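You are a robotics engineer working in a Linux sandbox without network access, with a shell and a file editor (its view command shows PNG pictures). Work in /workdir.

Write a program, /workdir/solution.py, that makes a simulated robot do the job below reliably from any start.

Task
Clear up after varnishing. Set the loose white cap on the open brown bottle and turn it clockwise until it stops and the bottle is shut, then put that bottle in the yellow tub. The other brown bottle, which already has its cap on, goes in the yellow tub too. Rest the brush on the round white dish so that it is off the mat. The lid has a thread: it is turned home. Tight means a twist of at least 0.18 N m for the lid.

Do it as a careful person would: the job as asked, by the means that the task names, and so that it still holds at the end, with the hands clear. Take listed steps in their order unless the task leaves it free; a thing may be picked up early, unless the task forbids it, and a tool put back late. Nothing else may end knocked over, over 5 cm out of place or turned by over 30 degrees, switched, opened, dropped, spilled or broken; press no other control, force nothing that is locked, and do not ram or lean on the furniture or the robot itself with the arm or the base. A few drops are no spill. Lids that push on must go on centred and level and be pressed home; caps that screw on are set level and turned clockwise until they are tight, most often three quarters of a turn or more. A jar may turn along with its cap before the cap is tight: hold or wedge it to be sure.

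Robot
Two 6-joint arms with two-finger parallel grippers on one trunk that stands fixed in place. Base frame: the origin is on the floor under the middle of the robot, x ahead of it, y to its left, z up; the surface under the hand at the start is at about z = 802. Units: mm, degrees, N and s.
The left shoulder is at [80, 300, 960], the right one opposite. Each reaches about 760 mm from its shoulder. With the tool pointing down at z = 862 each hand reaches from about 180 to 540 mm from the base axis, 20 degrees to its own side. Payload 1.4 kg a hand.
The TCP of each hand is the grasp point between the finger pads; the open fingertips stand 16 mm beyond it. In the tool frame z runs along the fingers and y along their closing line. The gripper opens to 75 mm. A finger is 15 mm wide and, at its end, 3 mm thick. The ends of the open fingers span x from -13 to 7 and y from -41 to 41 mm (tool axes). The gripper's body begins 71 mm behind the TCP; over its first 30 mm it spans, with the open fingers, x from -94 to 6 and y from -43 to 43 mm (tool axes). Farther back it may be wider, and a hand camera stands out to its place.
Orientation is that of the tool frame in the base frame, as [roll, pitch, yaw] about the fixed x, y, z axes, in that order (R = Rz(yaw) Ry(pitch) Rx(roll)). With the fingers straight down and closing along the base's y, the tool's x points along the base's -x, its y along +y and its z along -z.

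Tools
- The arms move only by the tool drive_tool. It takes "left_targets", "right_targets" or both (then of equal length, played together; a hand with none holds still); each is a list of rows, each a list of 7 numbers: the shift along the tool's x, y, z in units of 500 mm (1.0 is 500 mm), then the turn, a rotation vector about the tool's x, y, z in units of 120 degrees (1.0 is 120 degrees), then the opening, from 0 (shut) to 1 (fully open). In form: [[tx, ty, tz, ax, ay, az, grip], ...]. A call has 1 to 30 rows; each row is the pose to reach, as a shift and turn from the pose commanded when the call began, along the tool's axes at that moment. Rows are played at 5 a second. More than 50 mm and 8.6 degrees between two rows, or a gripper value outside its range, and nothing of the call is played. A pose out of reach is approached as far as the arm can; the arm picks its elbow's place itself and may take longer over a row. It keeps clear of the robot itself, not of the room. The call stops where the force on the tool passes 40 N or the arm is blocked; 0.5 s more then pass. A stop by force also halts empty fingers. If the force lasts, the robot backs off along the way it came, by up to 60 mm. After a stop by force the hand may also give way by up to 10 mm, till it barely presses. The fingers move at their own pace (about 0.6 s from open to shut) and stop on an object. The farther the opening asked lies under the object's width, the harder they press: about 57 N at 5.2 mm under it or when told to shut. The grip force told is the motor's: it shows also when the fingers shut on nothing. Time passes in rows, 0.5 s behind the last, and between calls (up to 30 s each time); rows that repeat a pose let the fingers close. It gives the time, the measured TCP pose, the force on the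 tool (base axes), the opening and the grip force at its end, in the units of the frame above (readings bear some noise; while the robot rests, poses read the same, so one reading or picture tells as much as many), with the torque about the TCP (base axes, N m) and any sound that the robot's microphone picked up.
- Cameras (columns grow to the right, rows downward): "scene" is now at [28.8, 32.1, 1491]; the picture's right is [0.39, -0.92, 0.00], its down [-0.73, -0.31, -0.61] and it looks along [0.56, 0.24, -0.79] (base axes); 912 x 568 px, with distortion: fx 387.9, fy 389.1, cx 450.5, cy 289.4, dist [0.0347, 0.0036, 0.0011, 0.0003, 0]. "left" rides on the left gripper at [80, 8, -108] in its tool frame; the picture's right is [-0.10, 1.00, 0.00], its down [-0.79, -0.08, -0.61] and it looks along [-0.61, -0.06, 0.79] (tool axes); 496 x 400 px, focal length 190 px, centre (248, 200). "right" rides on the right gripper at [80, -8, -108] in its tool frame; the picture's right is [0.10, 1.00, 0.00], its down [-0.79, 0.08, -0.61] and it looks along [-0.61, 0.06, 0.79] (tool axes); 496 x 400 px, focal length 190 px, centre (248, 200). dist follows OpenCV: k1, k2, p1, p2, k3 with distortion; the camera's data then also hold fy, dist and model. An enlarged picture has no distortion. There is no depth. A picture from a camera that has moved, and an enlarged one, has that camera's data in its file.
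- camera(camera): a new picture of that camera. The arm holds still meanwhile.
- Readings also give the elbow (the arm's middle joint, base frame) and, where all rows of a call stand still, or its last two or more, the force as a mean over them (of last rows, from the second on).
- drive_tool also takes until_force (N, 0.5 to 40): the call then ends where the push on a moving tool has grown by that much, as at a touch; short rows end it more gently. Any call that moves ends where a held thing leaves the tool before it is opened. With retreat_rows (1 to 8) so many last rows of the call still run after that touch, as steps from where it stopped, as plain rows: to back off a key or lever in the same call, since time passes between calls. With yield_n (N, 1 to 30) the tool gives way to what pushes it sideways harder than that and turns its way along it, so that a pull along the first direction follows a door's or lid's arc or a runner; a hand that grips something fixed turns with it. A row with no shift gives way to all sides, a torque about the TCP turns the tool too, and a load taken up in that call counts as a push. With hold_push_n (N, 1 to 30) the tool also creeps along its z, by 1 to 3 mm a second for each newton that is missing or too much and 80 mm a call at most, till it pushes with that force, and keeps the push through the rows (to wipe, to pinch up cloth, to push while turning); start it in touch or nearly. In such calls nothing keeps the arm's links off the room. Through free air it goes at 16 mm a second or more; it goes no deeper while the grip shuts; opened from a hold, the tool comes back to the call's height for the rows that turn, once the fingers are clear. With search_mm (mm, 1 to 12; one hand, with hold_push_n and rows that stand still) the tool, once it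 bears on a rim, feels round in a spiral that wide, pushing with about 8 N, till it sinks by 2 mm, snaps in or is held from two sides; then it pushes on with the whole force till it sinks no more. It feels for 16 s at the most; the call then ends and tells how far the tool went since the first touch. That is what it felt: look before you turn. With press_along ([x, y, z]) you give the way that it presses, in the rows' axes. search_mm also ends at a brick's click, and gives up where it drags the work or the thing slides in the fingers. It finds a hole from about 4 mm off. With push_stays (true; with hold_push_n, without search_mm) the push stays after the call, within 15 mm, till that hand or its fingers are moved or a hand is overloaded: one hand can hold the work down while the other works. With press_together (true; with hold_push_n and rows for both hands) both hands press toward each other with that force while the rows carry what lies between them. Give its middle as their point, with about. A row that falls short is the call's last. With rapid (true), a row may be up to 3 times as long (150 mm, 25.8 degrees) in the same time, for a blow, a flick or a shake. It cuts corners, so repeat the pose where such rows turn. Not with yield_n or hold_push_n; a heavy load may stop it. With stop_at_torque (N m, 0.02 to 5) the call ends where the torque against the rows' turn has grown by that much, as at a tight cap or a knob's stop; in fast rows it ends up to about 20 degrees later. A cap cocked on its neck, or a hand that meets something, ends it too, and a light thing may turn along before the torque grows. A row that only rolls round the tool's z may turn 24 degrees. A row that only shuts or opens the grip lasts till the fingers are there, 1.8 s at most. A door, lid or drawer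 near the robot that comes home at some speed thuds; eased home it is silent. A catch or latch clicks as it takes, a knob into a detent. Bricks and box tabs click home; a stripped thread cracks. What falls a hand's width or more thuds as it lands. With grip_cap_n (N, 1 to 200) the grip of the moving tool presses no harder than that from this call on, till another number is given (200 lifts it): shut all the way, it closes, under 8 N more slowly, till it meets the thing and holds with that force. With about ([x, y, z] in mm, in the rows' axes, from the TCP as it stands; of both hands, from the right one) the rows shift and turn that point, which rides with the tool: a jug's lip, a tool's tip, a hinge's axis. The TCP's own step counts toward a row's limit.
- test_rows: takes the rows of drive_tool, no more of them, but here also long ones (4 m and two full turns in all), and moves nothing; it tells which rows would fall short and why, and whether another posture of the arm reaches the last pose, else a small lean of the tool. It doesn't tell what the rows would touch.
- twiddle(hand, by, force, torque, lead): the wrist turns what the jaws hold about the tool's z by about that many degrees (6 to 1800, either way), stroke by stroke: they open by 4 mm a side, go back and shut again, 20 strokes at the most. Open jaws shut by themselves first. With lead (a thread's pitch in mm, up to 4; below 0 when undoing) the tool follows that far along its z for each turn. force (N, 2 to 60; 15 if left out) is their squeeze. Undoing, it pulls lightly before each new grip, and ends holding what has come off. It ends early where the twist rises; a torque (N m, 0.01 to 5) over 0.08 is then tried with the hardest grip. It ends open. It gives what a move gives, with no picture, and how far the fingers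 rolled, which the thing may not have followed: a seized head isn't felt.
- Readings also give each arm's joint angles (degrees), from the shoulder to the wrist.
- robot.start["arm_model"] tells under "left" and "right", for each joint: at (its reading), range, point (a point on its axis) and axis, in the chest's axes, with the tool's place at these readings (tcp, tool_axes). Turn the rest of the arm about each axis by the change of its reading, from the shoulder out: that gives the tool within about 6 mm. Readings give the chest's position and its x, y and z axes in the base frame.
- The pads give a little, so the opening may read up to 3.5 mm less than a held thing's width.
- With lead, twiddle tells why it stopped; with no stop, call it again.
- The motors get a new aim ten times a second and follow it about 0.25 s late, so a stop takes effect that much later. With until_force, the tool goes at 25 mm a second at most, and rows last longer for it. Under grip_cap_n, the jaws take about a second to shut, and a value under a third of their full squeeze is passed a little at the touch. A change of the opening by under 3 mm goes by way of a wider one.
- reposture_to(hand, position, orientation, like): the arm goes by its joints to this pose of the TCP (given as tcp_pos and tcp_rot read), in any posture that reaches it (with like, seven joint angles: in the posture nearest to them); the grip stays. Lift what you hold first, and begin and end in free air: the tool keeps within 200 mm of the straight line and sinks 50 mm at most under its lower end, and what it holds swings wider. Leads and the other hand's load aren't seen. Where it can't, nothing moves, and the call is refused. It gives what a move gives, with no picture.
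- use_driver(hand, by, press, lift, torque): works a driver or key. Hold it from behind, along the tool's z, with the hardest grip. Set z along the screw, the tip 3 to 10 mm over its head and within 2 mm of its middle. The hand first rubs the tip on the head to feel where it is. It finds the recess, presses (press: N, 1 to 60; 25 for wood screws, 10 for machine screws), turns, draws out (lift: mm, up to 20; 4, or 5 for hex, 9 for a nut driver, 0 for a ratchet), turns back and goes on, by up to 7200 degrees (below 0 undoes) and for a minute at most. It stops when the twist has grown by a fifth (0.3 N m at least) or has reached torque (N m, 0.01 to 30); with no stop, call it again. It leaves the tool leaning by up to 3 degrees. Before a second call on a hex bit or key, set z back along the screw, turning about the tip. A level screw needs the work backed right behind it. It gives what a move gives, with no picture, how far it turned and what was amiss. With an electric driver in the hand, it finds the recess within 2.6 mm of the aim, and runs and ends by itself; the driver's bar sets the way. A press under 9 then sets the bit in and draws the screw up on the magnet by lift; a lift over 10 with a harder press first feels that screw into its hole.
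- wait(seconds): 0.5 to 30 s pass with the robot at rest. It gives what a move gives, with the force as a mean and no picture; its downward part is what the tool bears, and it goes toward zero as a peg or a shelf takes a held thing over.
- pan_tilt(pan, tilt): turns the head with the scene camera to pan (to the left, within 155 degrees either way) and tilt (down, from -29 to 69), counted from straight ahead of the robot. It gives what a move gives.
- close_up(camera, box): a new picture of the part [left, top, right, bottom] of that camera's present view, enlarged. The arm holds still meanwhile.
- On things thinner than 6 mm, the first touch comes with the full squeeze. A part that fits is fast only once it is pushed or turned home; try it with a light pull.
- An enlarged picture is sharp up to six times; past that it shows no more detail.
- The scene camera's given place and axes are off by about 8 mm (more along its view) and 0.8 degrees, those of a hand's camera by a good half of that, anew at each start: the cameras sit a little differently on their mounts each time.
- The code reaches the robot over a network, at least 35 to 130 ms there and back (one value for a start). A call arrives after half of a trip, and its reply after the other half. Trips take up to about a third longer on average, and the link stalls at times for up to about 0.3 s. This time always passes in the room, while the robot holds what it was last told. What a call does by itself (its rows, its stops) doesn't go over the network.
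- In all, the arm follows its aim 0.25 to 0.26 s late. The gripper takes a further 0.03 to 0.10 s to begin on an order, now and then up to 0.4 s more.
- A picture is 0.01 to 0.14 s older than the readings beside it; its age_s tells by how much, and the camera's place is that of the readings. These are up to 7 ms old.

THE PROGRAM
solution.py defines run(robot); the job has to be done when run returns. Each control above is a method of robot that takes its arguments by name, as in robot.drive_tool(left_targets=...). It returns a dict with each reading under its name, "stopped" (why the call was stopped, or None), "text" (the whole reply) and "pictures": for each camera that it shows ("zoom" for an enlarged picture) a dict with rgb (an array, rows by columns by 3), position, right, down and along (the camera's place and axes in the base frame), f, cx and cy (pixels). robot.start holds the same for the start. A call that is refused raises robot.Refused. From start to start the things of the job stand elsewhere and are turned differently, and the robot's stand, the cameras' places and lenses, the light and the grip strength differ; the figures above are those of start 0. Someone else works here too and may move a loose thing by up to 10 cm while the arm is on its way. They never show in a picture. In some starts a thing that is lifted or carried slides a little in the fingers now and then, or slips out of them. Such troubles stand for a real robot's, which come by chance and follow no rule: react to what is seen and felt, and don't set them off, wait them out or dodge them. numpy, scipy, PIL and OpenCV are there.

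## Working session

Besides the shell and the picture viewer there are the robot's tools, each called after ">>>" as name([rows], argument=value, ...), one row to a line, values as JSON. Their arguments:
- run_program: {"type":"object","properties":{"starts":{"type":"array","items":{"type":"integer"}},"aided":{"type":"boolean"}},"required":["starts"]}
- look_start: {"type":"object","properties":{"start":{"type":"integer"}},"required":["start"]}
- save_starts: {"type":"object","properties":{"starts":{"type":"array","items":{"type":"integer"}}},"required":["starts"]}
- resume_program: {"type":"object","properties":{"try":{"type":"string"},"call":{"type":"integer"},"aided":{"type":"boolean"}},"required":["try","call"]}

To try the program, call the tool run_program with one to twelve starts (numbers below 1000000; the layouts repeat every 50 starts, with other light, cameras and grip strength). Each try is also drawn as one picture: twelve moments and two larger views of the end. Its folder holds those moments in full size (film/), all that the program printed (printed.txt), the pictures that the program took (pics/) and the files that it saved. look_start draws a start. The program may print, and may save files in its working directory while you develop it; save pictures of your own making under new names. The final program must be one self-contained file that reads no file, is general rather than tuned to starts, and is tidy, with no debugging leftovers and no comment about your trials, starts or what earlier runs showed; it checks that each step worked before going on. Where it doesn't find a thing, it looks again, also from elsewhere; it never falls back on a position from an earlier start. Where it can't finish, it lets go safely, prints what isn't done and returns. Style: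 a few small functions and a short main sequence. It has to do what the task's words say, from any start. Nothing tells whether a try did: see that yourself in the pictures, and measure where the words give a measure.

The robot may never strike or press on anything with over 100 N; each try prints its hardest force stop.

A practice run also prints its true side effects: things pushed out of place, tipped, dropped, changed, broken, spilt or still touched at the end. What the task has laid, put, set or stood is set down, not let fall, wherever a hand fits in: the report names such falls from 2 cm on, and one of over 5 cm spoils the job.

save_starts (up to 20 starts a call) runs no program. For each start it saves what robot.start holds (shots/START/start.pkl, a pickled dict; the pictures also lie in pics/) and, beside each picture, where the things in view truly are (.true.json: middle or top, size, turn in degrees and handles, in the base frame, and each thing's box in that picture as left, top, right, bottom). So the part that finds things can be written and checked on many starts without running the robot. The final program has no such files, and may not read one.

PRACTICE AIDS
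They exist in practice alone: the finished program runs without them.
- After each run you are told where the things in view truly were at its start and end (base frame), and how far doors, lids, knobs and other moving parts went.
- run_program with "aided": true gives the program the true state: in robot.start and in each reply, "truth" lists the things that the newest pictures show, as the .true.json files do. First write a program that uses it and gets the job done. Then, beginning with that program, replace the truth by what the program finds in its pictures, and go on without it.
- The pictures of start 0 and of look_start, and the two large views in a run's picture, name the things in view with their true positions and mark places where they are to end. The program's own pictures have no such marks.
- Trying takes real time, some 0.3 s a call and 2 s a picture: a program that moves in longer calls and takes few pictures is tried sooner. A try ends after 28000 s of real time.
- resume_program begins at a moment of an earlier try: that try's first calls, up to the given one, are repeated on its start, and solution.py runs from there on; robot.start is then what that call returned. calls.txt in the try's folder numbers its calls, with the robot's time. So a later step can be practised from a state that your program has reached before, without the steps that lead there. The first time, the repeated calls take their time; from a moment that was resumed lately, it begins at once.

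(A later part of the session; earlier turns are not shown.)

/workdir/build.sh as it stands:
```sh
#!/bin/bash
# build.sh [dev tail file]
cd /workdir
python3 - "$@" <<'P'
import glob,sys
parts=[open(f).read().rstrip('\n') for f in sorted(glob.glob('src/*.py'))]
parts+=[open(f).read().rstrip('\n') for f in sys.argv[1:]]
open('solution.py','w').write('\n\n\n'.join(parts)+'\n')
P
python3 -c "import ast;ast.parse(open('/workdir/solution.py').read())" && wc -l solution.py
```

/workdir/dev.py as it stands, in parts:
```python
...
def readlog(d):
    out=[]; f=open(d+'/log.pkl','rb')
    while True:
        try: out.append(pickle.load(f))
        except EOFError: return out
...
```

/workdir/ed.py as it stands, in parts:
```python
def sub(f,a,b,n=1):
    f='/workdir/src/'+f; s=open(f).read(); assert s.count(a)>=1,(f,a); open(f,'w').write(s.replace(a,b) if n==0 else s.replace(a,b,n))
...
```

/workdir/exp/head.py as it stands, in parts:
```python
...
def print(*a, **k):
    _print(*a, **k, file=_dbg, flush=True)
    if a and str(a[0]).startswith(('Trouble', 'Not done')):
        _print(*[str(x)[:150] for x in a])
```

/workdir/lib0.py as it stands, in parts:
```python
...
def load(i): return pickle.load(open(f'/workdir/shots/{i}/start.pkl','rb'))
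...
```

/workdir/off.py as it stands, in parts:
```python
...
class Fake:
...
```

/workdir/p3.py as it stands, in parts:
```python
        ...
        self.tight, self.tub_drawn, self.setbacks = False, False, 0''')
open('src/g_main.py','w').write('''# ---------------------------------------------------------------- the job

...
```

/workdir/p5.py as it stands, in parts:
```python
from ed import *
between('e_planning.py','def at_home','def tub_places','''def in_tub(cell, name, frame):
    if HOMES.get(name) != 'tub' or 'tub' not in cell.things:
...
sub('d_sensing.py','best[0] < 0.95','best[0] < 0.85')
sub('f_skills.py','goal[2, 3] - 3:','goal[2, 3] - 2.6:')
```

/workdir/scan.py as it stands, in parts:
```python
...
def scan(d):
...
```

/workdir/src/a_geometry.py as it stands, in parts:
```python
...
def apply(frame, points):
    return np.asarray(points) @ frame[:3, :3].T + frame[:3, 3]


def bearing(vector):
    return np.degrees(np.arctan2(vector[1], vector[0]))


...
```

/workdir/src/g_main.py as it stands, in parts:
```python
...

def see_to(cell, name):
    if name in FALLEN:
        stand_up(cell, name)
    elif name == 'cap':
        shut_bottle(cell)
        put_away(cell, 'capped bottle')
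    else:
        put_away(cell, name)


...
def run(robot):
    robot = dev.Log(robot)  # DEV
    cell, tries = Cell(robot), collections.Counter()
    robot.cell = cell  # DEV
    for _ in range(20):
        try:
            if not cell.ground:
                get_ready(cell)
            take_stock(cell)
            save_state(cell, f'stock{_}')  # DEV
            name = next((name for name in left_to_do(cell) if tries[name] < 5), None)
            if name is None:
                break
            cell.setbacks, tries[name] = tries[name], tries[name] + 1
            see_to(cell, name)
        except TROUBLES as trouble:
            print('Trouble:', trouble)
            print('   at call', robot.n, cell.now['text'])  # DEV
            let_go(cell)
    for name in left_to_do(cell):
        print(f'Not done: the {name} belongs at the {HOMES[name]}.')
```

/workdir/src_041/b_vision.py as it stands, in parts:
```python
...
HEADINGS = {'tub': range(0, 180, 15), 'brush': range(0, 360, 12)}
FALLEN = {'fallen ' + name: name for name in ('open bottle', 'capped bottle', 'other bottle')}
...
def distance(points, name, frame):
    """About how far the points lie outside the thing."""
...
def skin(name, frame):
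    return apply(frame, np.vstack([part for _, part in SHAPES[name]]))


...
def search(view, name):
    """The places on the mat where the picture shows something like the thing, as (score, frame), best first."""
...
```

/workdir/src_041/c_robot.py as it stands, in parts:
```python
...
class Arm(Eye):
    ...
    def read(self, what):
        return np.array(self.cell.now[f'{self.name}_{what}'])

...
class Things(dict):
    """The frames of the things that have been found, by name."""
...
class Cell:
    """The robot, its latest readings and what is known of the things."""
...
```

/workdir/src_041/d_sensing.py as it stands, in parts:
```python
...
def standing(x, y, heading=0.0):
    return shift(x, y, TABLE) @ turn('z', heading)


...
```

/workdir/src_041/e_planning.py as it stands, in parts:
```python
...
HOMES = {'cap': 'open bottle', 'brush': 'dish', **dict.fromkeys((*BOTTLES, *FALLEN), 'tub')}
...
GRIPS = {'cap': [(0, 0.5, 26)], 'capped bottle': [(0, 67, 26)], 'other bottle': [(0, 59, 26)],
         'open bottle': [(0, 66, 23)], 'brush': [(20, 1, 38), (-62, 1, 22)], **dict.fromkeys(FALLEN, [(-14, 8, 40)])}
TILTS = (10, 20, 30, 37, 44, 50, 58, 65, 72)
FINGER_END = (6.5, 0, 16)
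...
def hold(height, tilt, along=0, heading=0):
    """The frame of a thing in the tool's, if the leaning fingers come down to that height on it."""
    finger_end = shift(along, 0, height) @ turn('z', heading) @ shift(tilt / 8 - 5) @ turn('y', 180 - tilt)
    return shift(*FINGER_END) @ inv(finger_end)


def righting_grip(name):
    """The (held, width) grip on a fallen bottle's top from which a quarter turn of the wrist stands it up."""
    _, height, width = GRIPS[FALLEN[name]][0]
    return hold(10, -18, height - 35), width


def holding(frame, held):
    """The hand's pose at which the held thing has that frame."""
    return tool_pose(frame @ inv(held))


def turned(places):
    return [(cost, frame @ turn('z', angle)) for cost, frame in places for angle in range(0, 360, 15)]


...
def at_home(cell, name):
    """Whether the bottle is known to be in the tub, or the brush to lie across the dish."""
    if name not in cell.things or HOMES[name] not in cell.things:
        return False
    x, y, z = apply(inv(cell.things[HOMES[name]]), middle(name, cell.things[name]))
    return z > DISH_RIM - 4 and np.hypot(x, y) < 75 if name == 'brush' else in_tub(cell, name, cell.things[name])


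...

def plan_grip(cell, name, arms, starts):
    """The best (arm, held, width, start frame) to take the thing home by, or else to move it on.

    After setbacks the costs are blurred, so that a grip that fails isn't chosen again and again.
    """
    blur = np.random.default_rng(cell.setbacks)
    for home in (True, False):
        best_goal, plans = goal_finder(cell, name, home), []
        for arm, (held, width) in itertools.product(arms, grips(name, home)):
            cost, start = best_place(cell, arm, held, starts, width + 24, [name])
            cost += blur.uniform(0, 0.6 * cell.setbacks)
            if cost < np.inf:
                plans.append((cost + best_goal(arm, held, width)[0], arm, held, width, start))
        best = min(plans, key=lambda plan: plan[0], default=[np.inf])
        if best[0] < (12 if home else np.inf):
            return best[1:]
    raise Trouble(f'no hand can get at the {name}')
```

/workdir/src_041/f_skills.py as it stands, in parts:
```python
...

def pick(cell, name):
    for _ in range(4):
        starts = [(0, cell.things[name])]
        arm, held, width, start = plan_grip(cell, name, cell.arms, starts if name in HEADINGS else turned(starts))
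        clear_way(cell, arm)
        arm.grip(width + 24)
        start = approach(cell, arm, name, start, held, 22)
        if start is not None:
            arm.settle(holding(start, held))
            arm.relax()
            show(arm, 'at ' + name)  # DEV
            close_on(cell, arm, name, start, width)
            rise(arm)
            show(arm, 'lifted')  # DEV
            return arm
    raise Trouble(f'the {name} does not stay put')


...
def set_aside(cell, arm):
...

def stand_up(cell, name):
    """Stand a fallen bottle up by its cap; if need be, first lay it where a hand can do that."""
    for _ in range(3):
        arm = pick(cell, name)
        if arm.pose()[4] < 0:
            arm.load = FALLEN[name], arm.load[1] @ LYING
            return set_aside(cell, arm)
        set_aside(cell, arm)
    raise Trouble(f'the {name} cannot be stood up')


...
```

```bash
cd /workdir && cat off.py; python3 scan.py runs/02[0-9]_* runs/03[0-9]_* runs/042_* 2>&1 | grep -v SLID | awk '/^runs/{r=$0;next}{print r,$0}' | grep -v 'brush moved [0-9]* .*9[0-9][0-9]\.0\]->' | awk '{for(i=1;i<=NF;i++) if($i=="moved" && $(i+1)>25){print; break}}' | cut -c1-250
```

```text
import glob
for f in sorted(glob.glob('/workdir/src/*.py')): exec(open(f).read())
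import dev,time,pickle,sys
np.set_printoptions(precision=2,suppress=True,linewidth=220)
NM={'tub':'tub','open':'open bottle','shut':'other bottle','dish':'dish','brush':'brush','cap':'cap'}
class Fake:
    def __init__(s,start): s.start=start
def draw(view,items,scale=1):
    im=np.clip(view.image[...,::-1]*60,0,255).astype(np.uint8).copy()
    if scale!=1: im=cv2.resize(im,None,fx=scale,fy=scale)
    S=lambda p:np.round(((p+.5)*scale-.5)*16).astype(np.int32)
    for name,frame in items:
        for _,_,px in outlines(view,name,frame): cv2.polylines(im,[S(px)],True,(0,255,0),1,cv2.LINE_AA,4)
        for e in find_edges(view,name,frame,1.5)[0]: cv2.circle(im,tuple(S(e[5:])),24,(0,0,255),-1,cv2.LINE_AA,4)
    return im
def masks(view):
    return (np.dstack([view.masks['white'],view.masks['white']*.8+view.masks['yellow'],view.masks['brown']+view.masks['yellow']]).clip(0,1)*255).astype(np.uint8)
class Plain:
    def true_frame(s,g): return g
class Replay:
    """Gives a run's logged replies in order."""
    class Refused(Exception): pass
    def __init__(s,d,n=0):
        s.L=dev.readlog(d); s.pm=dev.picmap(d); s.start=s.L[n][3]; s.n=n; s.tag=None
    def __getattr__(s,name):
        def f(**kw):
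            s.n+=1; n,nm,k,r,tag=s.L[s.n]
            if nm!=name: raise SystemExit(f'replay left at call {n}: {name} instead of {nm}')
            r=dict(r)
            if r['pictures']: r['pictures']={c:dev.loadpic(s.pm[n]) for c in r['pictures']}
            return r
        return f
def at_call(d,L,pm,n):
    """cell as it was at call n (with that call's reply) and the call's picture as a View"""
    _,name,kw,r,tag=L[n]
    now=next(L[k][3] for k in range(n,-1,-1) if 'head pan, tilt' in L[k][3])
    cell=Cell(Fake(now)); cell.belief.mean=tag['mean']; cell.belief.slots=tag['slots']; cell.things=dict(tag['things'])
    for a in cell.arms: a.load=tag['arms'][a.name][1]
    view=None
    if r['pictures']:
        eye={'scene':cell.head,'right':cell.arms[0],'left':cell.arms[1]}[kw['camera']]
        view=View(dev.loadpic(pm[n]),eye)
    return cell,view
def truth_of(r):
    cur={}
    T=[t for t in r.get('truth',[]) if 'size' in t]
    for t in T:
        k={'varnish bottle':'open' if t['size'][2]>70 else 'shut','yellow parts tub':'tub','glue brush':'brush','glue dish':'dish'}.get(t['name'])
        if k: cur[k]=t
    lids=[t for t in T if t['name']=='lid']
    if 'shut' in cur: lids=[t for t in lids if not 28<norm(np.array(t['centre'])-cur['shut']['centre'])<35]
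    else: lids=[t for t in lids if abs(t['centre'][2]-867)>.5]
    if len(lids)==1: cur['cap']=lids[0]
    return cur
runs/020_start2   220->221 t373.9 drive_tool brush moved 94 [437.0, 229.0, 808.0]->[481.0, 312.0, 808.0] yaw -69.0->-58.0 tilt 0; left hand was 107 off, now left 113 off at [428. 218. 841.] 
runs/020_start39   168->169 t281.0 drive_tool tub moved 34 [799.0, -123.0, 829.0]->[765.0, -123.0, 829.0] yaw -24.0->-25.0 tilt 0; right hand was 78 off, now right 83 off at [ 716. -147.  891.] 
runs/020_start7   57->58 t106.3 drive_tool cap moved 166 [567.0, -210.0, 905.0]->[500.0, -94.0, 807.0] yaw -90.0->-53.0 tilt 0; right hand was 23 off, now right 124 off at [452. -59. 916.] stopped in row 19 (right hand): the held thing left the tool;
runs/021_start10   212->213 t361.8 drive_tool brush moved 50 [384.0, 201.0, 808.0]->[399.0, 249.0, 808.0] yaw -1.0->10.0 tilt 0; left hand was 119 off, now left 91 off at [335. 192. 838.] 
runs/021_start14   359->360 t586.4 drive_tool brush moved 67 [389.0, 169.0, 808.0]->[393.0, 102.0, 808.0] yaw 171.0->-173.0 tilt 0; left hand was 120 off, now left 88 off at [440. 168. 842.] 
runs/021_start15   125->126 t177.3 drive_tool open moved 49 [444.0, -136.0, 842.0]->[405.0, -158.0, 821.0] yaw 40.0->120.0 tilt 90; right hand was 64 off, now right 109 off at [ 467. -114.  899.] stopped in row 1 (right hand): the held thing left the
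runs/021_start15   125->126 t177.3 drive_tool cap moved 329 [448.0, -123.0, 885.0]->[163.0, -15.0, 761.0] yaw -18.0->124.0 tilt 74; right hand was 25 off, now right 349 off at [ 467. -114.  899.] stopped in row 1 (right hand): the held thing left the
runs/021_start15   501->502 t750.7 drive_tool tub moved 44 [752.0, -9.0, 829.0]->[713.0, 11.0, 829.0] yaw -69.0->-66.0 tilt 0; left hand was 84 off, now left 80 off at [675.  43. 892.] 
runs/021_start24   209->210 t344.8 drive_tool brush moved 79 [349.0, 68.0, 808.0]->[341.0, -11.0, 808.0] yaw -121.0->-117.0 tilt 0; right hand was 106 off, now right 79 off at [340.  62. 838.] 
runs/021_start39   173->174 t287.3 drive_tool tub moved 34 [799.0, -123.0, 829.0]->[765.0, -125.0, 829.0] yaw -24.0->-25.0 tilt 0; right hand was 79 off, now right 81 off at [ 715. -149.  888.] 
```

```bash
cd /workdir && cat > t69.py <<'E'
exec(open('scan.py').read().split("if __name__")[0])
import io, contextlib, re
n=0
for d in sorted(glob.glob('runs/0[1-4]*')):
    if d<'runs/017': continue
    buf=io.StringIO()
    try:
        with contextlib.redirect_stdout(buf): scan(d)
    except Exception as e: continue
    n+=1
    for l in buf.getvalue().split('\n'):
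        m=re.search(r'(\w+) moved (\d+) \[.*?, .*?, (.*?)\]->\[.*?, .*?, (.*?)\]',l)
        if m and 'SLID' not in l and int(m[2])>20 and float(m[3])<845 and float(m[4])<845 and 'left the tool' not in l: print(d[5:],l[:200])
print(n)
E
python3 t69.py
```

```text
017_start0   350->351 t538.0 drive_tool brush moved 87 [384.0, 379.0, 808.0]->[460.0, 337.0, 808.0] yaw 50.0->41.0 tilt 0; left hand was 123 off, now left 116 off at [347. 334. 833.] 
020_start1   204->205 t363.2 drive_tool tub moved 22 [789.0, 136.0, 829.0]->[768.0, 143.0, 829.0] yaw -114.0->-123.0 tilt 0; left hand was 76 off, now left 78 off at [723. 123. 889.] 
020_start2   220->221 t373.9 drive_tool brush moved 94 [437.0, 229.0, 808.0]->[481.0, 312.0, 808.0] yaw -69.0->-58.0 tilt 0; left hand was 107 off, now left 113 off at [428. 218. 841.] 
020_start39   168->169 t281.0 drive_tool tub moved 34 [799.0, -123.0, 829.0]->[765.0, -123.0, 829.0] yaw -24.0->-25.0 tilt 0; right hand was 78 off, now right 83 off at [ 716. -147.  891.] 
021_start10   212->213 t361.8 drive_tool brush moved 50 [384.0, 201.0, 808.0]->[399.0, 249.0, 808.0] yaw -1.0->10.0 tilt 0; left hand was 119 off, now left 91 off at [335. 192. 838.] 
021_start14   359->360 t586.4 drive_tool brush moved 67 [389.0, 169.0, 808.0]->[393.0, 102.0, 808.0] yaw 171.0->-173.0 tilt 0; left hand was 120 off, now left 88 off at [440. 168. 842.] 
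021_start15   501->502 t750.7 drive_tool tub moved 44 [752.0, -9.0, 829.0]->[713.0, 11.0, 829.0] yaw -69.0->-66.0 tilt 0; left hand was 84 off, now left 80 off at [675.  43. 892.] 
021_start24   209->210 t344.8 drive_tool brush moved 79 [349.0, 68.0, 808.0]->[341.0, -11.0, 808.0] yaw -121.0->-117.0 tilt 0; right hand was 106 off, now right 79 off at [340.  62. 838.] 
021_start39   173->174 t287.3 drive_tool tub moved 34 [799.0, -123.0, 829.0]->[765.0, -125.0, 829.0] yaw -24.0->-25.0 tilt 0; right hand was 79 off, now right 81 off at [ 715. -149.  888.] 
024_start15   157->158 t278.3 drive_tool tub moved 24 [753.0, -11.0, 829.0]->[731.0, -21.0, 829.0] yaw -69.0->-79.0 tilt 0; right hand was 81 off, now right 79 off at [717. -70. 889.] 
024_start22   214->215 t375.3 drive_tool brush moved 77 [374.0, 165.0, 808.0]->[339.0, 96.0, 808.0] yaw -121.0->-120.0 tilt 0; left hand was 120 off, now left 142 off at [408. 215. 841.] 
030_start30   73->74 t133.6 drive_tool open moved 171 [408.0, -218.0, 840.0]->[487.0, -369.0, 821.0] yaw 68.0->-58.0 tilt 90; right hand was 53 off, now right 182 off at [ 415. -216.  889.] 
030_start35   50->51 t95.2 drive_tool open moved 80 [420.0, -146.0, 839.0]->[482.0, -95.0, 839.0] yaw 143.0->172.0 tilt 0; right hand was 294 off, now right 161 off at [ 397. -210.  915.] 
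030_start77   210->211 t343.2 drive_tool brush moved 96 [349.0, 285.0, 808.0]->[354.0, 189.0, 808.0] yaw 111.0->107.0 tilt 0; left hand was 117 off, now left 60 off at [372. 237. 839.] 
036_start30   215->216 t373.0 drive_tool brush moved 62 [437.0, 165.0, 808.0]->[411.0, 109.0, 808.0] yaw 47.0->46.0 tilt 0; left hand was 106 off, now left 81 off at [453. 172. 838.] 
036_start34   207->208 t349.6 drive_tool brush moved 96 [430.0, 148.0, 808.0]->[418.0, 53.0, 808.0] yaw 0.0->-10.0 tilt 0; left hand was 107 off, now left 101 off at [448. 144. 841.] 
036_start84   229->230 t371.1 drive_tool brush moved 68 [430.0, 148.0, 808.0]->[496.0, 132.0, 808.0] yaw 0.0->2.0 tilt 0; left hand was 109 off, now left 58 off at [449. 142. 840.] 
037_start106   211->212 t367.5 drive_tool brush moved 80 [491.0, 121.0, 808.0]->[418.0, 88.0, 808.0] yaw -30.0->-41.0 tilt 0; left hand was 129 off, now left 72 off at [431. 152. 838.] 
037_start107   217->218 t357.6 drive_tool brush moved 61 [355.0, 203.0, 808.0]->[394.0, 250.0, 808.0] yaw -111.0->-113.0 tilt 0; left hand was 108 off, now left 87 off at [346. 184. 839.] 
037_start108   48->49 t94.2 drive_tool open moved 50 [457.0, -69.0, 839.0]->[443.0, -117.0, 839.0] yaw 42.0->48.0 tilt 0; right hand was 362 off, now right 111 off at [ 522. -130.  915.] 
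037_start109   49->50 t97.0 drive_tool open moved 122 [445.0, -148.0, 839.0]->[470.0, -266.0, 821.0] yaw -42.0->8.0 tilt 90; right hand was 129 off, now right 151 off at [ 591. -262.  911.] 
039_start113   241->242 t407.5 drive_tool brush moved 93 [419.0, 153.0, 808.0]->[459.0, 237.0, 808.0] yaw 69.0->70.0 tilt 0; left hand was 110 off, now left 79 off at [430. 170. 838.] 
039_start115   160->161 t287.1 drive_tool tub moved 24 [754.0, -10.0, 829.0]->[732.0, -20.0, 829.0] yaw -68.0->-79.0 tilt 0; right hand was 80 off, now right 78 off at [716. -65. 890.] 
039_start115   240->241 t389.5 drive_tool brush moved 62 [448.0, 222.0, 808.0]->[428.0, 163.0, 808.0] yaw 2.0->-4.0 tilt 0; left hand was 108 off, now left 78 off at [466. 223. 839.] 
039_start121   223->224 t373.7 drive_tool brush moved 62 [374.0, 195.0, 808.0]->[357.0, 135.0, 808.0] yaw 81.0->80.0 tilt 0; left hand was 123 off, now left 34 off at [363. 125. 840.] 
041_start109   41->42 t167.9 drive_tool open moved 55 [470.0, -266.0, 821.0]->[420.0, -242.0, 821.0] yaw 7.0->33.0 tilt 90; right hand was 40 off, now right 128 off at [ 466. -306.  922.] 
123
```

```bash
cd /workdir && cat > t70.py <<'E'
exec(open('off.py').read())
from multiprocessing import Pool
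runs={}
for d in sorted(glob.glob('runs/03[6-9]_*')+glob.glob('runs/042_*')):
    runs[int(d.split('start')[1])%50]=d
def mk(d):
    L=dev.readlog(d); cell=Cell(Fake(L[0][3]))
    b,things,(cell.ground,cell.tight,cell.right_limit),arms=pickle.load(open(d+'/stock0.pkl','rb'))
    cell.belief.__dict__.update(b); cell.things=Things(things); return cell
def case(d,k):
    cell=mk(d); rng=np.random.default_rng(k*1000+int(d.split('start')[1])); p=cell.things.pop('open bottle')[:2,3]
    while True:
        a=rng.uniform(0,360); r=rng.uniform(30,120)
        f=standing(*(p+r*np.array([np.cos(np.radians(a)),np.sin(np.radians(a))])),a+180*rng.integers(2)+rng.normal(0,15))
        gaps={n:distance(skin('fallen open bottle',f),n,g).min() for n,g in cell.things.items()}
        inside=max(abs(apply(inv(cell.things['tub']),f[:3,3])[:2])/(65,50))<1
        if min(gaps.values())>0 and not inside and min(distance(np.linspace(apply(f,[-38,0,10]),apply(f,[38,0,10]),9),n,g).min() for n,g in cell.things.items())>18: break
    cell.things['fallen open bottle']=f
    return cell,f,gaps
def one(a):
    d,k=a; cell,f,gaps=case(d,k); n=min(gaps,key=gaps.get); t=time.process_time()
    try:
        arm,held,width,start=plan_grip(cell,'fallen open bottle',cell.arms,[(0,f)])
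        res=f'{arm.name} tilt {holding(start,held)[4]:.0f} w {width}'
    except Trouble as e: res='FAIL'
    return d,k,f[:2,3].round(),round(bearing(f[:,0])),n,round(gaps[n]),res,round(time.process_time()-t,1)
if __name__=='__main__':
    with Pool(4) as P: R=P.map(one,[(d,k) for d in runs.values() for k in range(3)])
    for r in R:
        if r[6]=='FAIL' or r[5]<25: print(*r)
    print(len(R),sum(r[6]=='FAIL' for r in R),sum('-18' in r[6] for r in R),max(r[7] for r in R))
E
nproc; time python3 t70.py
```

```text
2
runs/042_start123 2 [363. -19.] 65 other bottle 15 right tilt 44 w 40 1.5
runs/042_start130 1 [ 424. -155.] 63 other bottle 21 right tilt 30 w 40 1.4
runs/037_start100 1 [394. 176.] -71 other bottle 13 left tilt 10 w 40 1.5
runs/037_start100 2 [364. 244.] -89 other bottle 15 left tilt -18 w 23 0.4
runs/037_start101 2 [592. -11.] 52 other bottle 11 FAIL 1.1
runs/037_start104 1 [475.  62.] -132 tub 3 left tilt -18 w 23 0.4
runs/039_start116 0 [478.  96.] 37 tub 23 left tilt 37 w 40 2.7
runs/039_start118 0 [504. -25.] -55 cap 22 left tilt 37 w 40 1.9
runs/039_start119 0 [ 555. -106.] 161 cap 14 right tilt 37 w 40 2.2
runs/042_start131 2 [ 563. -176.] 176 cap 23 right tilt 30 w 40 2.4
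runs/042_start132 0 [553. 194.] 49 tub 11 FAIL 1.1
runs/042_start132 1 [438. 191.] 107 other bottle 6 FAIL 1.0
runs/042_start132 2 [506.  69.] 103 tub 24 FAIL 1.3
108 4 26 3.5
real	1m33.745s
user	3m2.460s
sys	0m0.234s
```

```bash
cd /workdir && python3 - <<'E'
from ed import sub, between
sub('e_planning.py', """         'open bottle': [(0, 66, 23)], 'brush': [(20, 1, 38), (-62, 1, 22)], **dict.fromkeys(FALLEN, [(-14, 8, 40)])}
""", """         'open bottle': [(0, 66, 23)], 'brush': [(20, 1, 38), (-62, 1, 22)]}
GRIPS.update({name: [(-14, 8, 40), (top - 35, 10, width)] for name in FALLEN for _, top, width in GRIPS[FALLEN[name]]})
""")
sub('e_planning.py', """    _, height, width = GRIPS[FALLEN[name]][0]
    return hold(10, -18, height - 35), width
""", """    along, height, width = GRIPS[name][-1]
    return hold(height, -18, along), width
""")
sub('e_planning.py', "or HOMES[name] not in cell.things:", "or HOMES.get(name) not in cell.things:")
sub('e_planning.py', "def plan_grip(cell, name, arms, starts):", "def plan_grip(cell, name, arms, starts, homeward=True):")
sub('e_planning.py', "    for home in (True, False):", "    for home in [True] * homeward + [False]:")
sub('f_skills.py', """def pick(cell, name):
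    for _ in range(4):
        starts = [(0, cell.things[name])]
        arm, held, width, start = plan_grip(cell, name, cell.arms, starts if name in HEADINGS else turned(starts))
""", """def pick(cell, name, homeward=True):
    for _ in range(4):
        starts = [(0, cell.things[name])] if name in HEADINGS else turned([(0, cell.things[name])])
        arm, held, width, start = plan_grip(cell, name, cell.arms, starts, homeward)
""")
sub('f_skills.py', """def stand_up(cell, name):
""", """def make_room(cell, name):
    \"\"\"Set aside the loose things that stand close to the named one, or to the bottle that it goes on.\"\"\"
    loose = [thing for thing in cell.things if thing in GRIPS and not at_home(cell, thing)]
    wanted = {name, HOMES[name]}.intersection(loose)
    for other in [thing for thing in loose if thing not in wanted]:
        if any(distance(skin(thing, cell.things[thing]), other, cell.things[other]).min() < 30 for thing in wanted):
            set_aside(cell, pick(cell, other, homeward=False))


def stand_up(cell, name):
""")
sub('g_main.py', """def see_to(cell, name):
""", """def see_to(cell, name):
    if cell.setbacks % 2:
        make_room(cell, name)
""")
sub('g_main.py', """        print(f'Not done: the {name} belongs at the {HOMES[name]}.')""", """        print('Not done:', 'the bottle is not shut' if name == 'cap' else f'the {name} is not at the {HOMES[name]}')""")
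E
time python3 t70.py
```

```text
runs/042_start123 2 [363. -19.] 65 other bottle 15 right tilt 44 w 40 2.3
runs/042_start130 1 [ 424. -155.] 63 other bottle 21 right tilt 30 w 40 2.4
runs/037_start100 1 [394. 176.] -71 other bottle 13 left tilt 10 w 23 3.3
runs/037_start100 2 [364. 244.] -89 other bottle 15 left tilt -18 w 23 0.6
runs/037_start101 2 [592. -11.] 52 other bottle 11 FAIL 1.9
runs/037_start104 1 [475.  62.] -132 tub 3 left tilt -18 w 23 0.4
runs/039_start116 0 [478.  96.] 37 tub 23 left tilt 37 w 40 3.4
runs/039_start118 0 [504. -25.] -55 cap 22 left tilt 44 w 23 2.6
runs/039_start119 0 [ 555. -106.] 161 cap 14 left tilt 44 w 23 3.0
runs/042_start131 2 [ 563. -176.] 176 cap 23 right tilt 30 w 40 2.5
runs/042_start132 0 [553. 194.] 49 tub 11 FAIL 1.2
runs/042_start132 1 [438. 191.] 107 other bottle 6 left tilt 30 w 23 1.6
runs/042_start132 2 [506.  69.] 103 tub 24 left tilt 37 w 23 1.4
108 2 26 6.0
real	2m21.832s
user	4m35.971s
sys	0m0.215s
```

```bash
cd /workdir && ./build.sh exp/head.py
```

```text
1612 solution.py
```

>>> resume_program(try="043_start154", call=29, aided=true)

```text
start 154: the program ran to its end; ended at 538 s after 295 calls; force stops 0; side effects: none; picture: runs/047_start154/film.png
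truly, at the start (base frame, mm): varnish bottle middle [450.0, 44.0, 839.0], turned 18.0 degrees; yellow parts tub middle [588.0, 73.0, 829.0], turned 171.0 degrees; varnish bottle middle [410.0, 116.0, 835.0], turned -90.0 degrees; glue brush middle [342.0, 218.0, 808.0], turned -97.0 degrees; glue dish middle [660.0, 297.0, 816.0], turned 70.0 degrees; lid middle [410.0, 116.0, 867.0], turned -90.0 degrees; lid middle [530.0, -124.0, 807.0], turned -90.0 degrees; long spacer block middle [570.0, -486.0, 825.0], turned -90.0 degrees; taped riser block middle [602.0, 612.0, 881.0], turned -90.0 degrees
truly, at the end (base frame, mm): varnish bottle middle [550.0, 57.0, 843.0], turned -2.0 degrees; yellow parts tub middle [588.0, 73.0, 829.0], turned 171.0 degrees; varnish bottle middle [618.0, 86.0, 839.0], turned -69.0 degrees; glue brush middle [649.0, 298.0, 835.0], turned 0.0 degrees; glue dish middle [660.0, 297.0, 816.0], turned 70.0 degrees; long spacer block middle [570.0, -486.0, 825.0], turned -90.0 degrees
```

View /workdir/runs/047_start154/film.png

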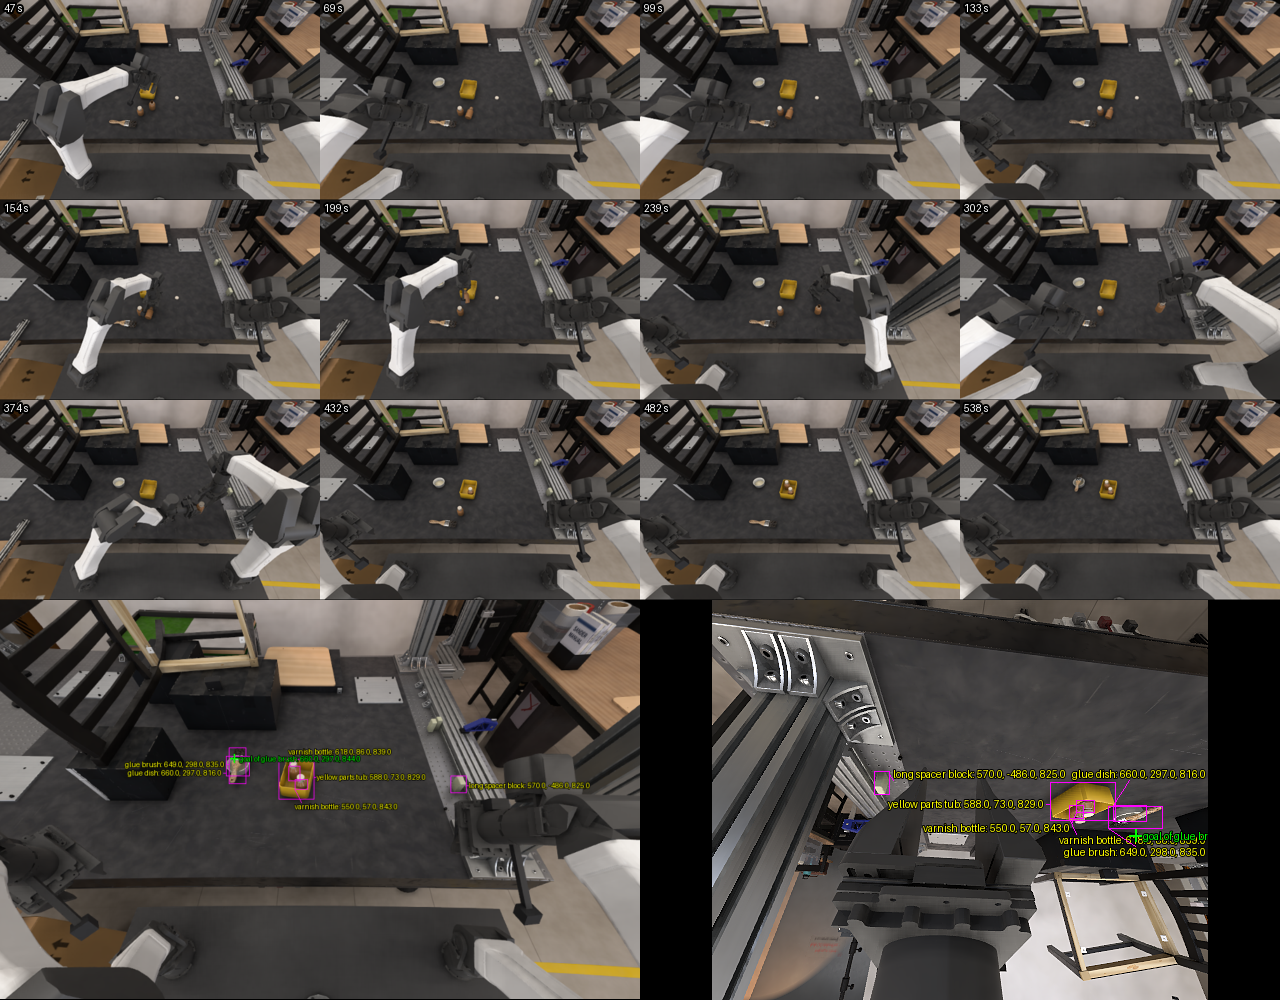

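```bash
cd /workdir && cut -c1-200 runs/047_start154/dbg.txt | grep -v credit | grep -v '^left_\|^right_\|^chest\|^head' | head -60; python3 scan.py runs/047_start154 | grep -v SLID| cut -c1-250
```

```text
   no fingertips
[-0.15  0.53 -0.97  2.3   1.4   2.13  0.31 -0.07  0.24 -6.94 -5.48  5.6   0.04 -0.11 -0.24]
[-0.16 -1.15  0.83 -0.6  -1.91  1.41  0.51  0.06  0.08 -4.75  5.91 -2.2  -0.1  -0.51 -0.11]
right limit -465.0
   stock tub moved 0.3 [584.56  78.16 801.  ]
   stock dish moved 0.1 [654.67 302.8  801.  ]
   stock other bottle moved 0.0 [406.71 119.3  801.01]
   stock brush moved 0.3 [337.25 223.49 801.02]
   stock fallen open bottle moved 0.0 [403.81  60.4  800.99]
   stock cap moved 0.3 [ 527.67 -118.92  801.  ]
   unseen []
STATE stock0 after call 51
   left sees fallen open bottle at [404.57  61.03 797.74] was [403.81  60.4  800.99]
   low: left sees fallen open bottle at [404.69  60.77 797.47] was [404.57  61.03 797.74]
   settled 0 [-0.53 -0.5  -0.78 -0.02 -0.2 ]
at fallen open bottle t155.0 pose [433.54  51.81 823.47 -15.46   9.8 ] lag [ 0.06  0.03 -0.08  0.05 -0.01 -0.04] F [-3.3  2.   0.5] M [-0.04  0.03  0.01] gap 47.0  
lifted     t159.0 pose [433.33  52.88 925.15 -15.52   9.79] lag [-0.2   0.26 -0.61  0.29 -0.02 -0.12] F [-9.4  6.  -4.5] M [-0.07 -0.09  0.01] gap 18.6  
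   settled 3 [ 0.09 -0.05 -0.32 -0.17  0.13]
set        t175.3 pose [456.19 269.55 823.14  74.77   9.68] lag [-0.08  0.62  0.05  0.28 -0.13 -0.01] F [0.  0.  1.7] M [-0.02  0.01  0.01] gap 18.6  
   left sees fallen open bottle at [447.29 237.72 793.18] was [447.91 240.45 801.  ]
   low: left sees fallen open bottle at [447.29 235.37 794.01] was [447.29 237.72 793.18]
   settled 0 [-0.54  0.75 -0.1  -0.08  0.42]
at fallen open bottle t189.6 pose [456.15 270.54 817.36  74.37 -17.7 ] lag [-0.12  0.02  0.05 -0.16  0.04 -0.04] F [-0.5 -0.6  0.3] M [ 0.04  0.05 -0.05] gap 46.4  
lifted     t193.6 pose [455.31 270.3  919.96  74.43 -17.91] lag [-0.01 -1.11 -0.24  0.12  0.02  0.06] F [-0.3 -0.5 -2.4] M [ 0.02 -0.02  0.01] gap 18.4  
   settled 1 [ 0.1   0.01 -0.66  0.05 -0.16]
set        t212.1 pose [ 418.82 -117.71  878.3   -60.84   72.54] lag [ 0.03  1.06  0.25  1.97 -0.14  0.01] F [-2.9  2.   3.9] M [0.02 0.03 0.05] gap 18.4  
   stock tub moved 0.0 [584.56  78.18 801.01]
   stock dish moved 0.0 [654.67 302.8  801.  ]
   stock other bottle moved 0.0 [406.72 119.29 801.01]
   stock brush moved 0.1 [337.2  223.47 801.04]
   stock open bottle moved 4.8 [ 418.71 -116.48  801.02]
   stock cap moved 0.0 [ 527.67 -118.92  801.  ]
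   unseen []
STATE stock1 after call 100
   right sees cap at [ 528.03 -115.51  798.93] was [ 527.67 -118.92  801.  ]
   low: right sees cap at [ 526.81 -112.72  799.29] was [ 528.03 -115.51  798.93]
   settled 4 [-0.07  0.88  1.98 -0.    0.2 ]
at cap     t243.8 pose [ 525.52 -115.47  819.47   59.9    30.29] lag [ 0.1   0.03  0.07 -0.01  0.06 -0.03] F [-1.   0.3  0.3] M [ 0.04 -0.08  0.04] gap 50.0  
lifted     t248.2 pose [ 525.24 -115.83  918.14   59.99   30.19] lag [-0.01 -0.77 -0.35  0.17  0.01  0.15] F [-0.7 -0.5 -2.3] M [ 0.01 -0.01  0.01] gap 24.1  
   right sees open bottle at [ 417.14 -110.79  799.17] was [ 418.71 -116.48  801.02]
   low: right sees open bottle at [ 416.72 -110.83  798.87] was [ 417.14 -110.79  799.17]
STATE over after call 121
   load cap (array([-0.83,  1.07,  1.44,  0.1 ,  0.56,  0.  ]), np.float64(0.9307222621810359))
   slid 0.39
   aim: bottle [-0.07 -0.12  0.39]
   settled 1 [-0.37 -0.54 -0.92 -0.04 -0.16]
   level [ 2.82  0.52 -2.4 ]
   levelled [ 2.58  1.05 -4.52]
   hook (0, 0, 0) [ 1.43 -0.48 -4.33]
pressed    t275.0 pose [ 417.   -112.71  888.61   59.75   30.55] lag [-0.11  1.8   1.13  2.51  0.57 -0.23] F [-2.9  0.3  5. ] M [ 0.02 -0.07 -0.02] gap 24.1  
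turned     t285.4 pose [ 415.52 -113.12  888.81  -30.06   31.19] lag [ 0.47  2.16  0.82  1.34 -1.93  0.91] F [-2.  -2.9  5.5] M [0.   0.03 0.1 ] gap 24.1  
hanging    t289.6 pose [ 414.68 -116.05  923.13  -30.3    31.38] lag [-0.2  -0.62 -0.76  0.09 -0.3  -0.06] F [ 0.  -0.2 -2.9] M [-0.02 -0.05  0.01] gap 24.1  
STATE hanging after call 138
   load capped bottle (array([ 0.42, -1.11, -0.12, -0.02, -0.96, -0.  ]), np.float64(0.9080459770114943))
   settled 0 [-0.68  0.24 -1.34  0.03 -0.27]
   settled 0 [-0.49  0.38 -0.2  -0.29 -0.07]
helper     t315.6 pose [ 374.59 -204.44  912.33  -75.29   84.93] lag [-0.3   0.7  -0.41  0.16 -0.53 -0.1 ] F [-1.6  4.   1.5] M [-0.03 -0.07 -0.06] gap 74.6  
STATE both after call 151
   take [1.73 0.16 0.95 0.39 0.32 0.  ]
   settled 1 [-0.13  0.35 -1.05 -0.06 -0.46]
runs/047_start154
```

```bash
cd /workdir && cat > exp/e_room.py <<'E'
_see_to, _n = see_to, []
def see_to(cell, name):
    if not _n:
        _n.append(1)
        cell.setbacks = 1
    _see_to(cell, name)
E
./build.sh exp/head.py exp/e_room.py
```

```text
1620 solution.py
```

>>> resume_program(try="043_start154", call=29, aided=true)

```text
start 154: the program ran to its end; ended at 579 s after 310 calls; force stops 0; side effects: none; picture: runs/048_start154/film.png
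truly, at the start (base frame, mm): varnish bottle middle [450.0, 44.0, 839.0], turned 18.0 degrees; yellow parts tub middle [588.0, 73.0, 829.0], turned 171.0 degrees; varnish bottle middle [410.0, 116.0, 835.0], turned -90.0 degrees; glue brush middle [342.0, 218.0, 808.0], turned -97.0 degrees; glue dish middle [660.0, 297.0, 816.0], turned 70.0 degrees; lid middle [410.0, 116.0, 867.0], turned -90.0 degrees; lid middle [530.0, -124.0, 807.0], turned -90.0 degrees; long spacer block middle [570.0, -486.0, 825.0], turned -90.0 degrees; taped riser block middle [602.0, 612.0, 881.0], turned -90.0 degrees
truly, at the end (base frame, mm): varnish bottle middle [545.0, 68.0, 843.0], turned 129.0 degrees; yellow parts tub middle [588.0, 73.0, 829.0], turned 171.0 degrees; varnish bottle middle [614.0, 82.0, 839.0], turned -27.0 degrees; glue brush middle [650.0, 299.0, 835.0], turned 0.0 degrees; glue dish middle [660.0, 297.0, 816.0], turned 70.0 degrees; long spacer block middle [570.0, -486.0, 825.0], turned -90.0 degrees
```

View /workdir/runs/048_start154/film.png

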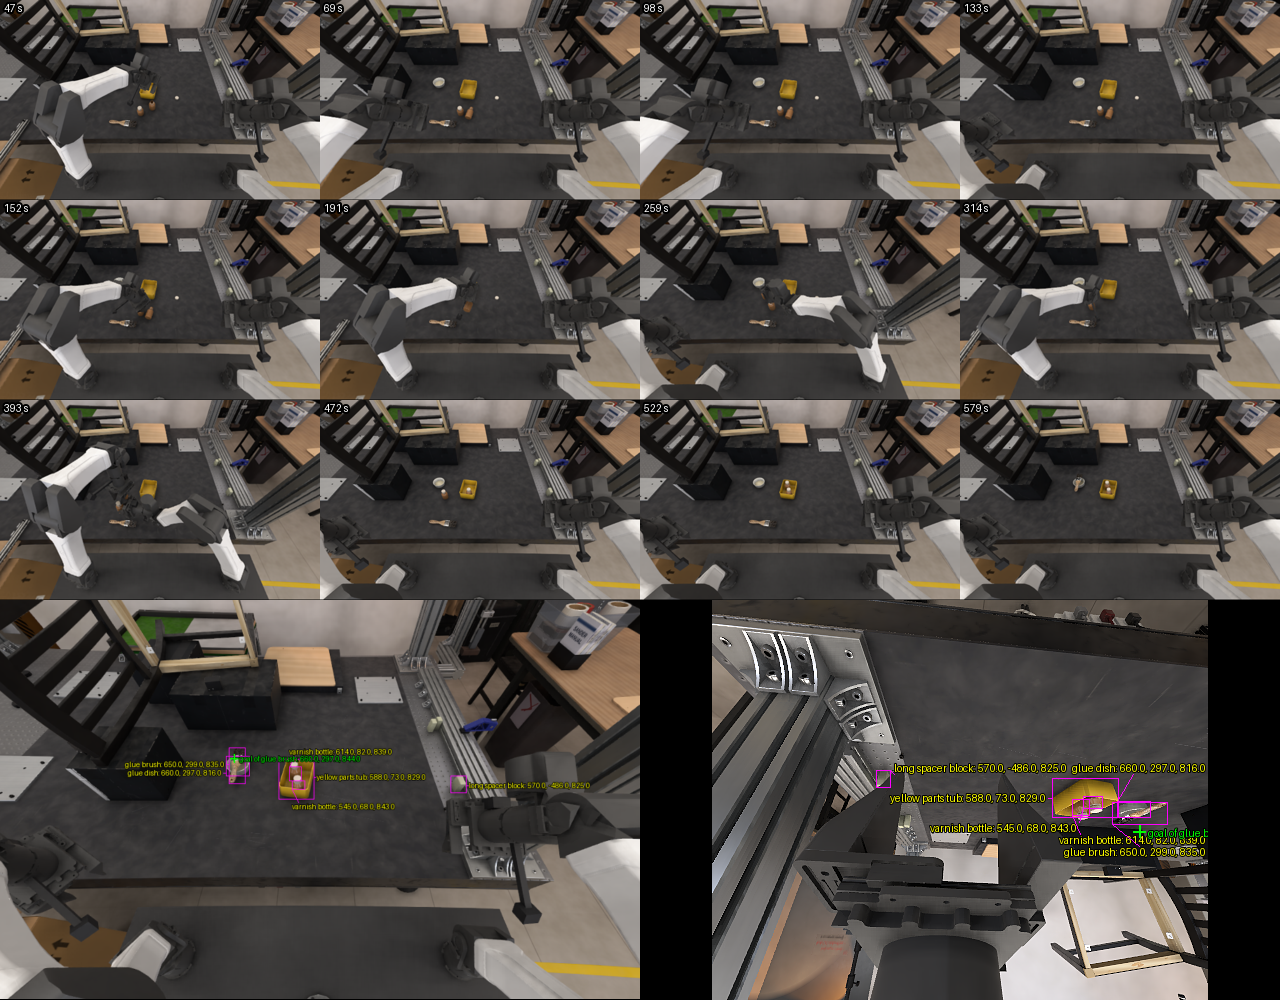

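```bash
cd /workdir && cut -c1-200 runs/048_start154/dbg.txt | grep -v credit | grep -v '^left_\|^right_\|^chest\|^head' | sed -n 10,45p; python3 scan.py runs/048_start154 | grep -v SLID| cut -c1-250
```

```text
   stock cap moved 0.3 [ 527.76 -119.2   801.  ]
   unseen []
STATE stock0 after call 51
   left sees other bottle at [406.87 115.47 798.82] was [406.89 119.01 801.01]
   low: left sees other bottle at [405.7  113.5  798.94] was [406.87 115.47 798.82]
   settled 0 [-0.36 -0.54 -1.45  0.11 -0.18]
at other bottle t153.1 pose [404.22 116.1  874.17 -59.84  29.91] lag [-0.03  0.02  0.08  0.03  0.02  0.01] F [0.3 0.3 0.6] M [ 0.01 -0.01 -0.02] gap 50.1  
lifted     t157.1 pose [402.7  116.99 970.8  -59.9   29.42] lag [-0.15 -0.77 -0.84  0.31 -0.03 -0.09] F [-0.2 -0.1 -2.7] M [-0.04 -0.04 -0.07] gap 24.3  
   settled 1 [-0.78 -1.12 -0.8  -0.06 -0.22]
set        t168.8 pose [533.26 240.03 871.85   0.16  28.71] lag [-0.12  0.94 -0.15  0.43 -0.09  0.01] F [-0.5  0.1  2. ] M [0.04 0.09 0.  ] gap 24.3  
   left sees fallen open bottle at [403.2   59.57 801.67] was [403.96  60.11 800.99]
   low: left sees fallen open bottle at [405.13  58.05 799.89] was [403.2   59.57 801.67]
   settled 0 [-0.07  1.31 -0.09  0.18 -0.15]
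at fallen open bottle t187.0 pose [430.4   51.51 826.86 -15.61  36.95] lag [ 0.04  0.02  0.02  0.11 -0.09 -0.08] F [-0.1  0.   0.1] M [ 0.   -0.02  0.02] gap 47.3  
lifted     t191.2 pose [428.42  51.54 921.92 -15.8   36.43] lag [-0.01 -0.92 -0.73  0.34 -0.19 -0.1 ] F [ 0.3  0.7 -1.8] M [-0.08 -0.07  0.  ] gap 18.5  
   settled 1 [1.07 1.04 0.12 0.2  0.01]
set        t203.6 pose [ 402.33 -110.42  826.9   -59.89   36.47] lag [ 0.09  1.19 -0.07  0.76 -0.   -0.05] F [-0.1 -0.1  4. ] M [0.12 0.1  0.03] gap 18.5  
   right sees fallen open bottle at [384.51 -84.2  794.08] was [389.13 -87.64 801.  ]
   low: right sees fallen open bottle at [383.66 -82.11 795.69] was [384.51 -84.2  794.08]
   settled 0 [0.01 0.36 0.57 0.   0.15]
at fallen open bottle t234.8 pose [ 400.86 -112.56  819.46  -60.38  -18.33] lag [ 0.03 -0.02  0.1  -0.19 -0.03  0.05] F [ 0.2 -0.1  0.5] M [ 0.02 -0.01 -0.01] gap 46.8  
lifted     t239.1 pose [ 400.24 -113.    920.5   -60.35  -18.33] lag [-0.04 -0.89 -0.54  0.43 -0.14  0.02] F [ 1.8  0.1 -2. ] M [ 0.02 -0.09  0.01] gap 18.4  
   settled 0 [-0.78  0.6   1.05 -0.1  -0.23]
set        t255.3 pose [447.25 177.92 879.52  44.62  72.11] lag [ 0.1   1.28  0.36  1.53  0.05 -0.04] F [-2.3 -2.8  2.9] M [-0.04  0.01  0.  ] gap 18.4  
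   stock tub moved 0.1 [584.73  77.89 801.  ]
   stock dish moved 0.0 [654.93 302.65 801.  ]
   stock other bottle moved 2.7 [532.66 238.17 800.97]
   stock brush moved 0.1 [337.4  223.23 801.04]
   stock open bottle moved 4.8 [446.1  178.13 801.  ]
   stock cap moved 0.0 [ 527.76 -119.2   801.  ]
   unseen []
STATE stock1 after call 119
   left sees cap at [ 528.93 -122.81  799.03] was [ 527.76 -119.2   801.  ]
   low: left sees cap at [ 528.16 -124.2   799.3 ] was [ 528.93 -122.81  799.03]
   settled 0 [-0.32  1.33  0.92 -0.06 -0.09]
at cap     t287.9 pose [ 524.66 -118.57  817.39  -44.99   44.1 ] lag [-0.05  0.02  0.01  0.17  0.06 -0.03] F [ 2.  -0.2  0.7] M [-0.05 -0.02 -0.02] gap 49.7  
runs/048_start154
```

```bash
cd /workdir && cp -r src src_048 && ./build.sh exp/head.py
```

```text
1612 solution.py
```

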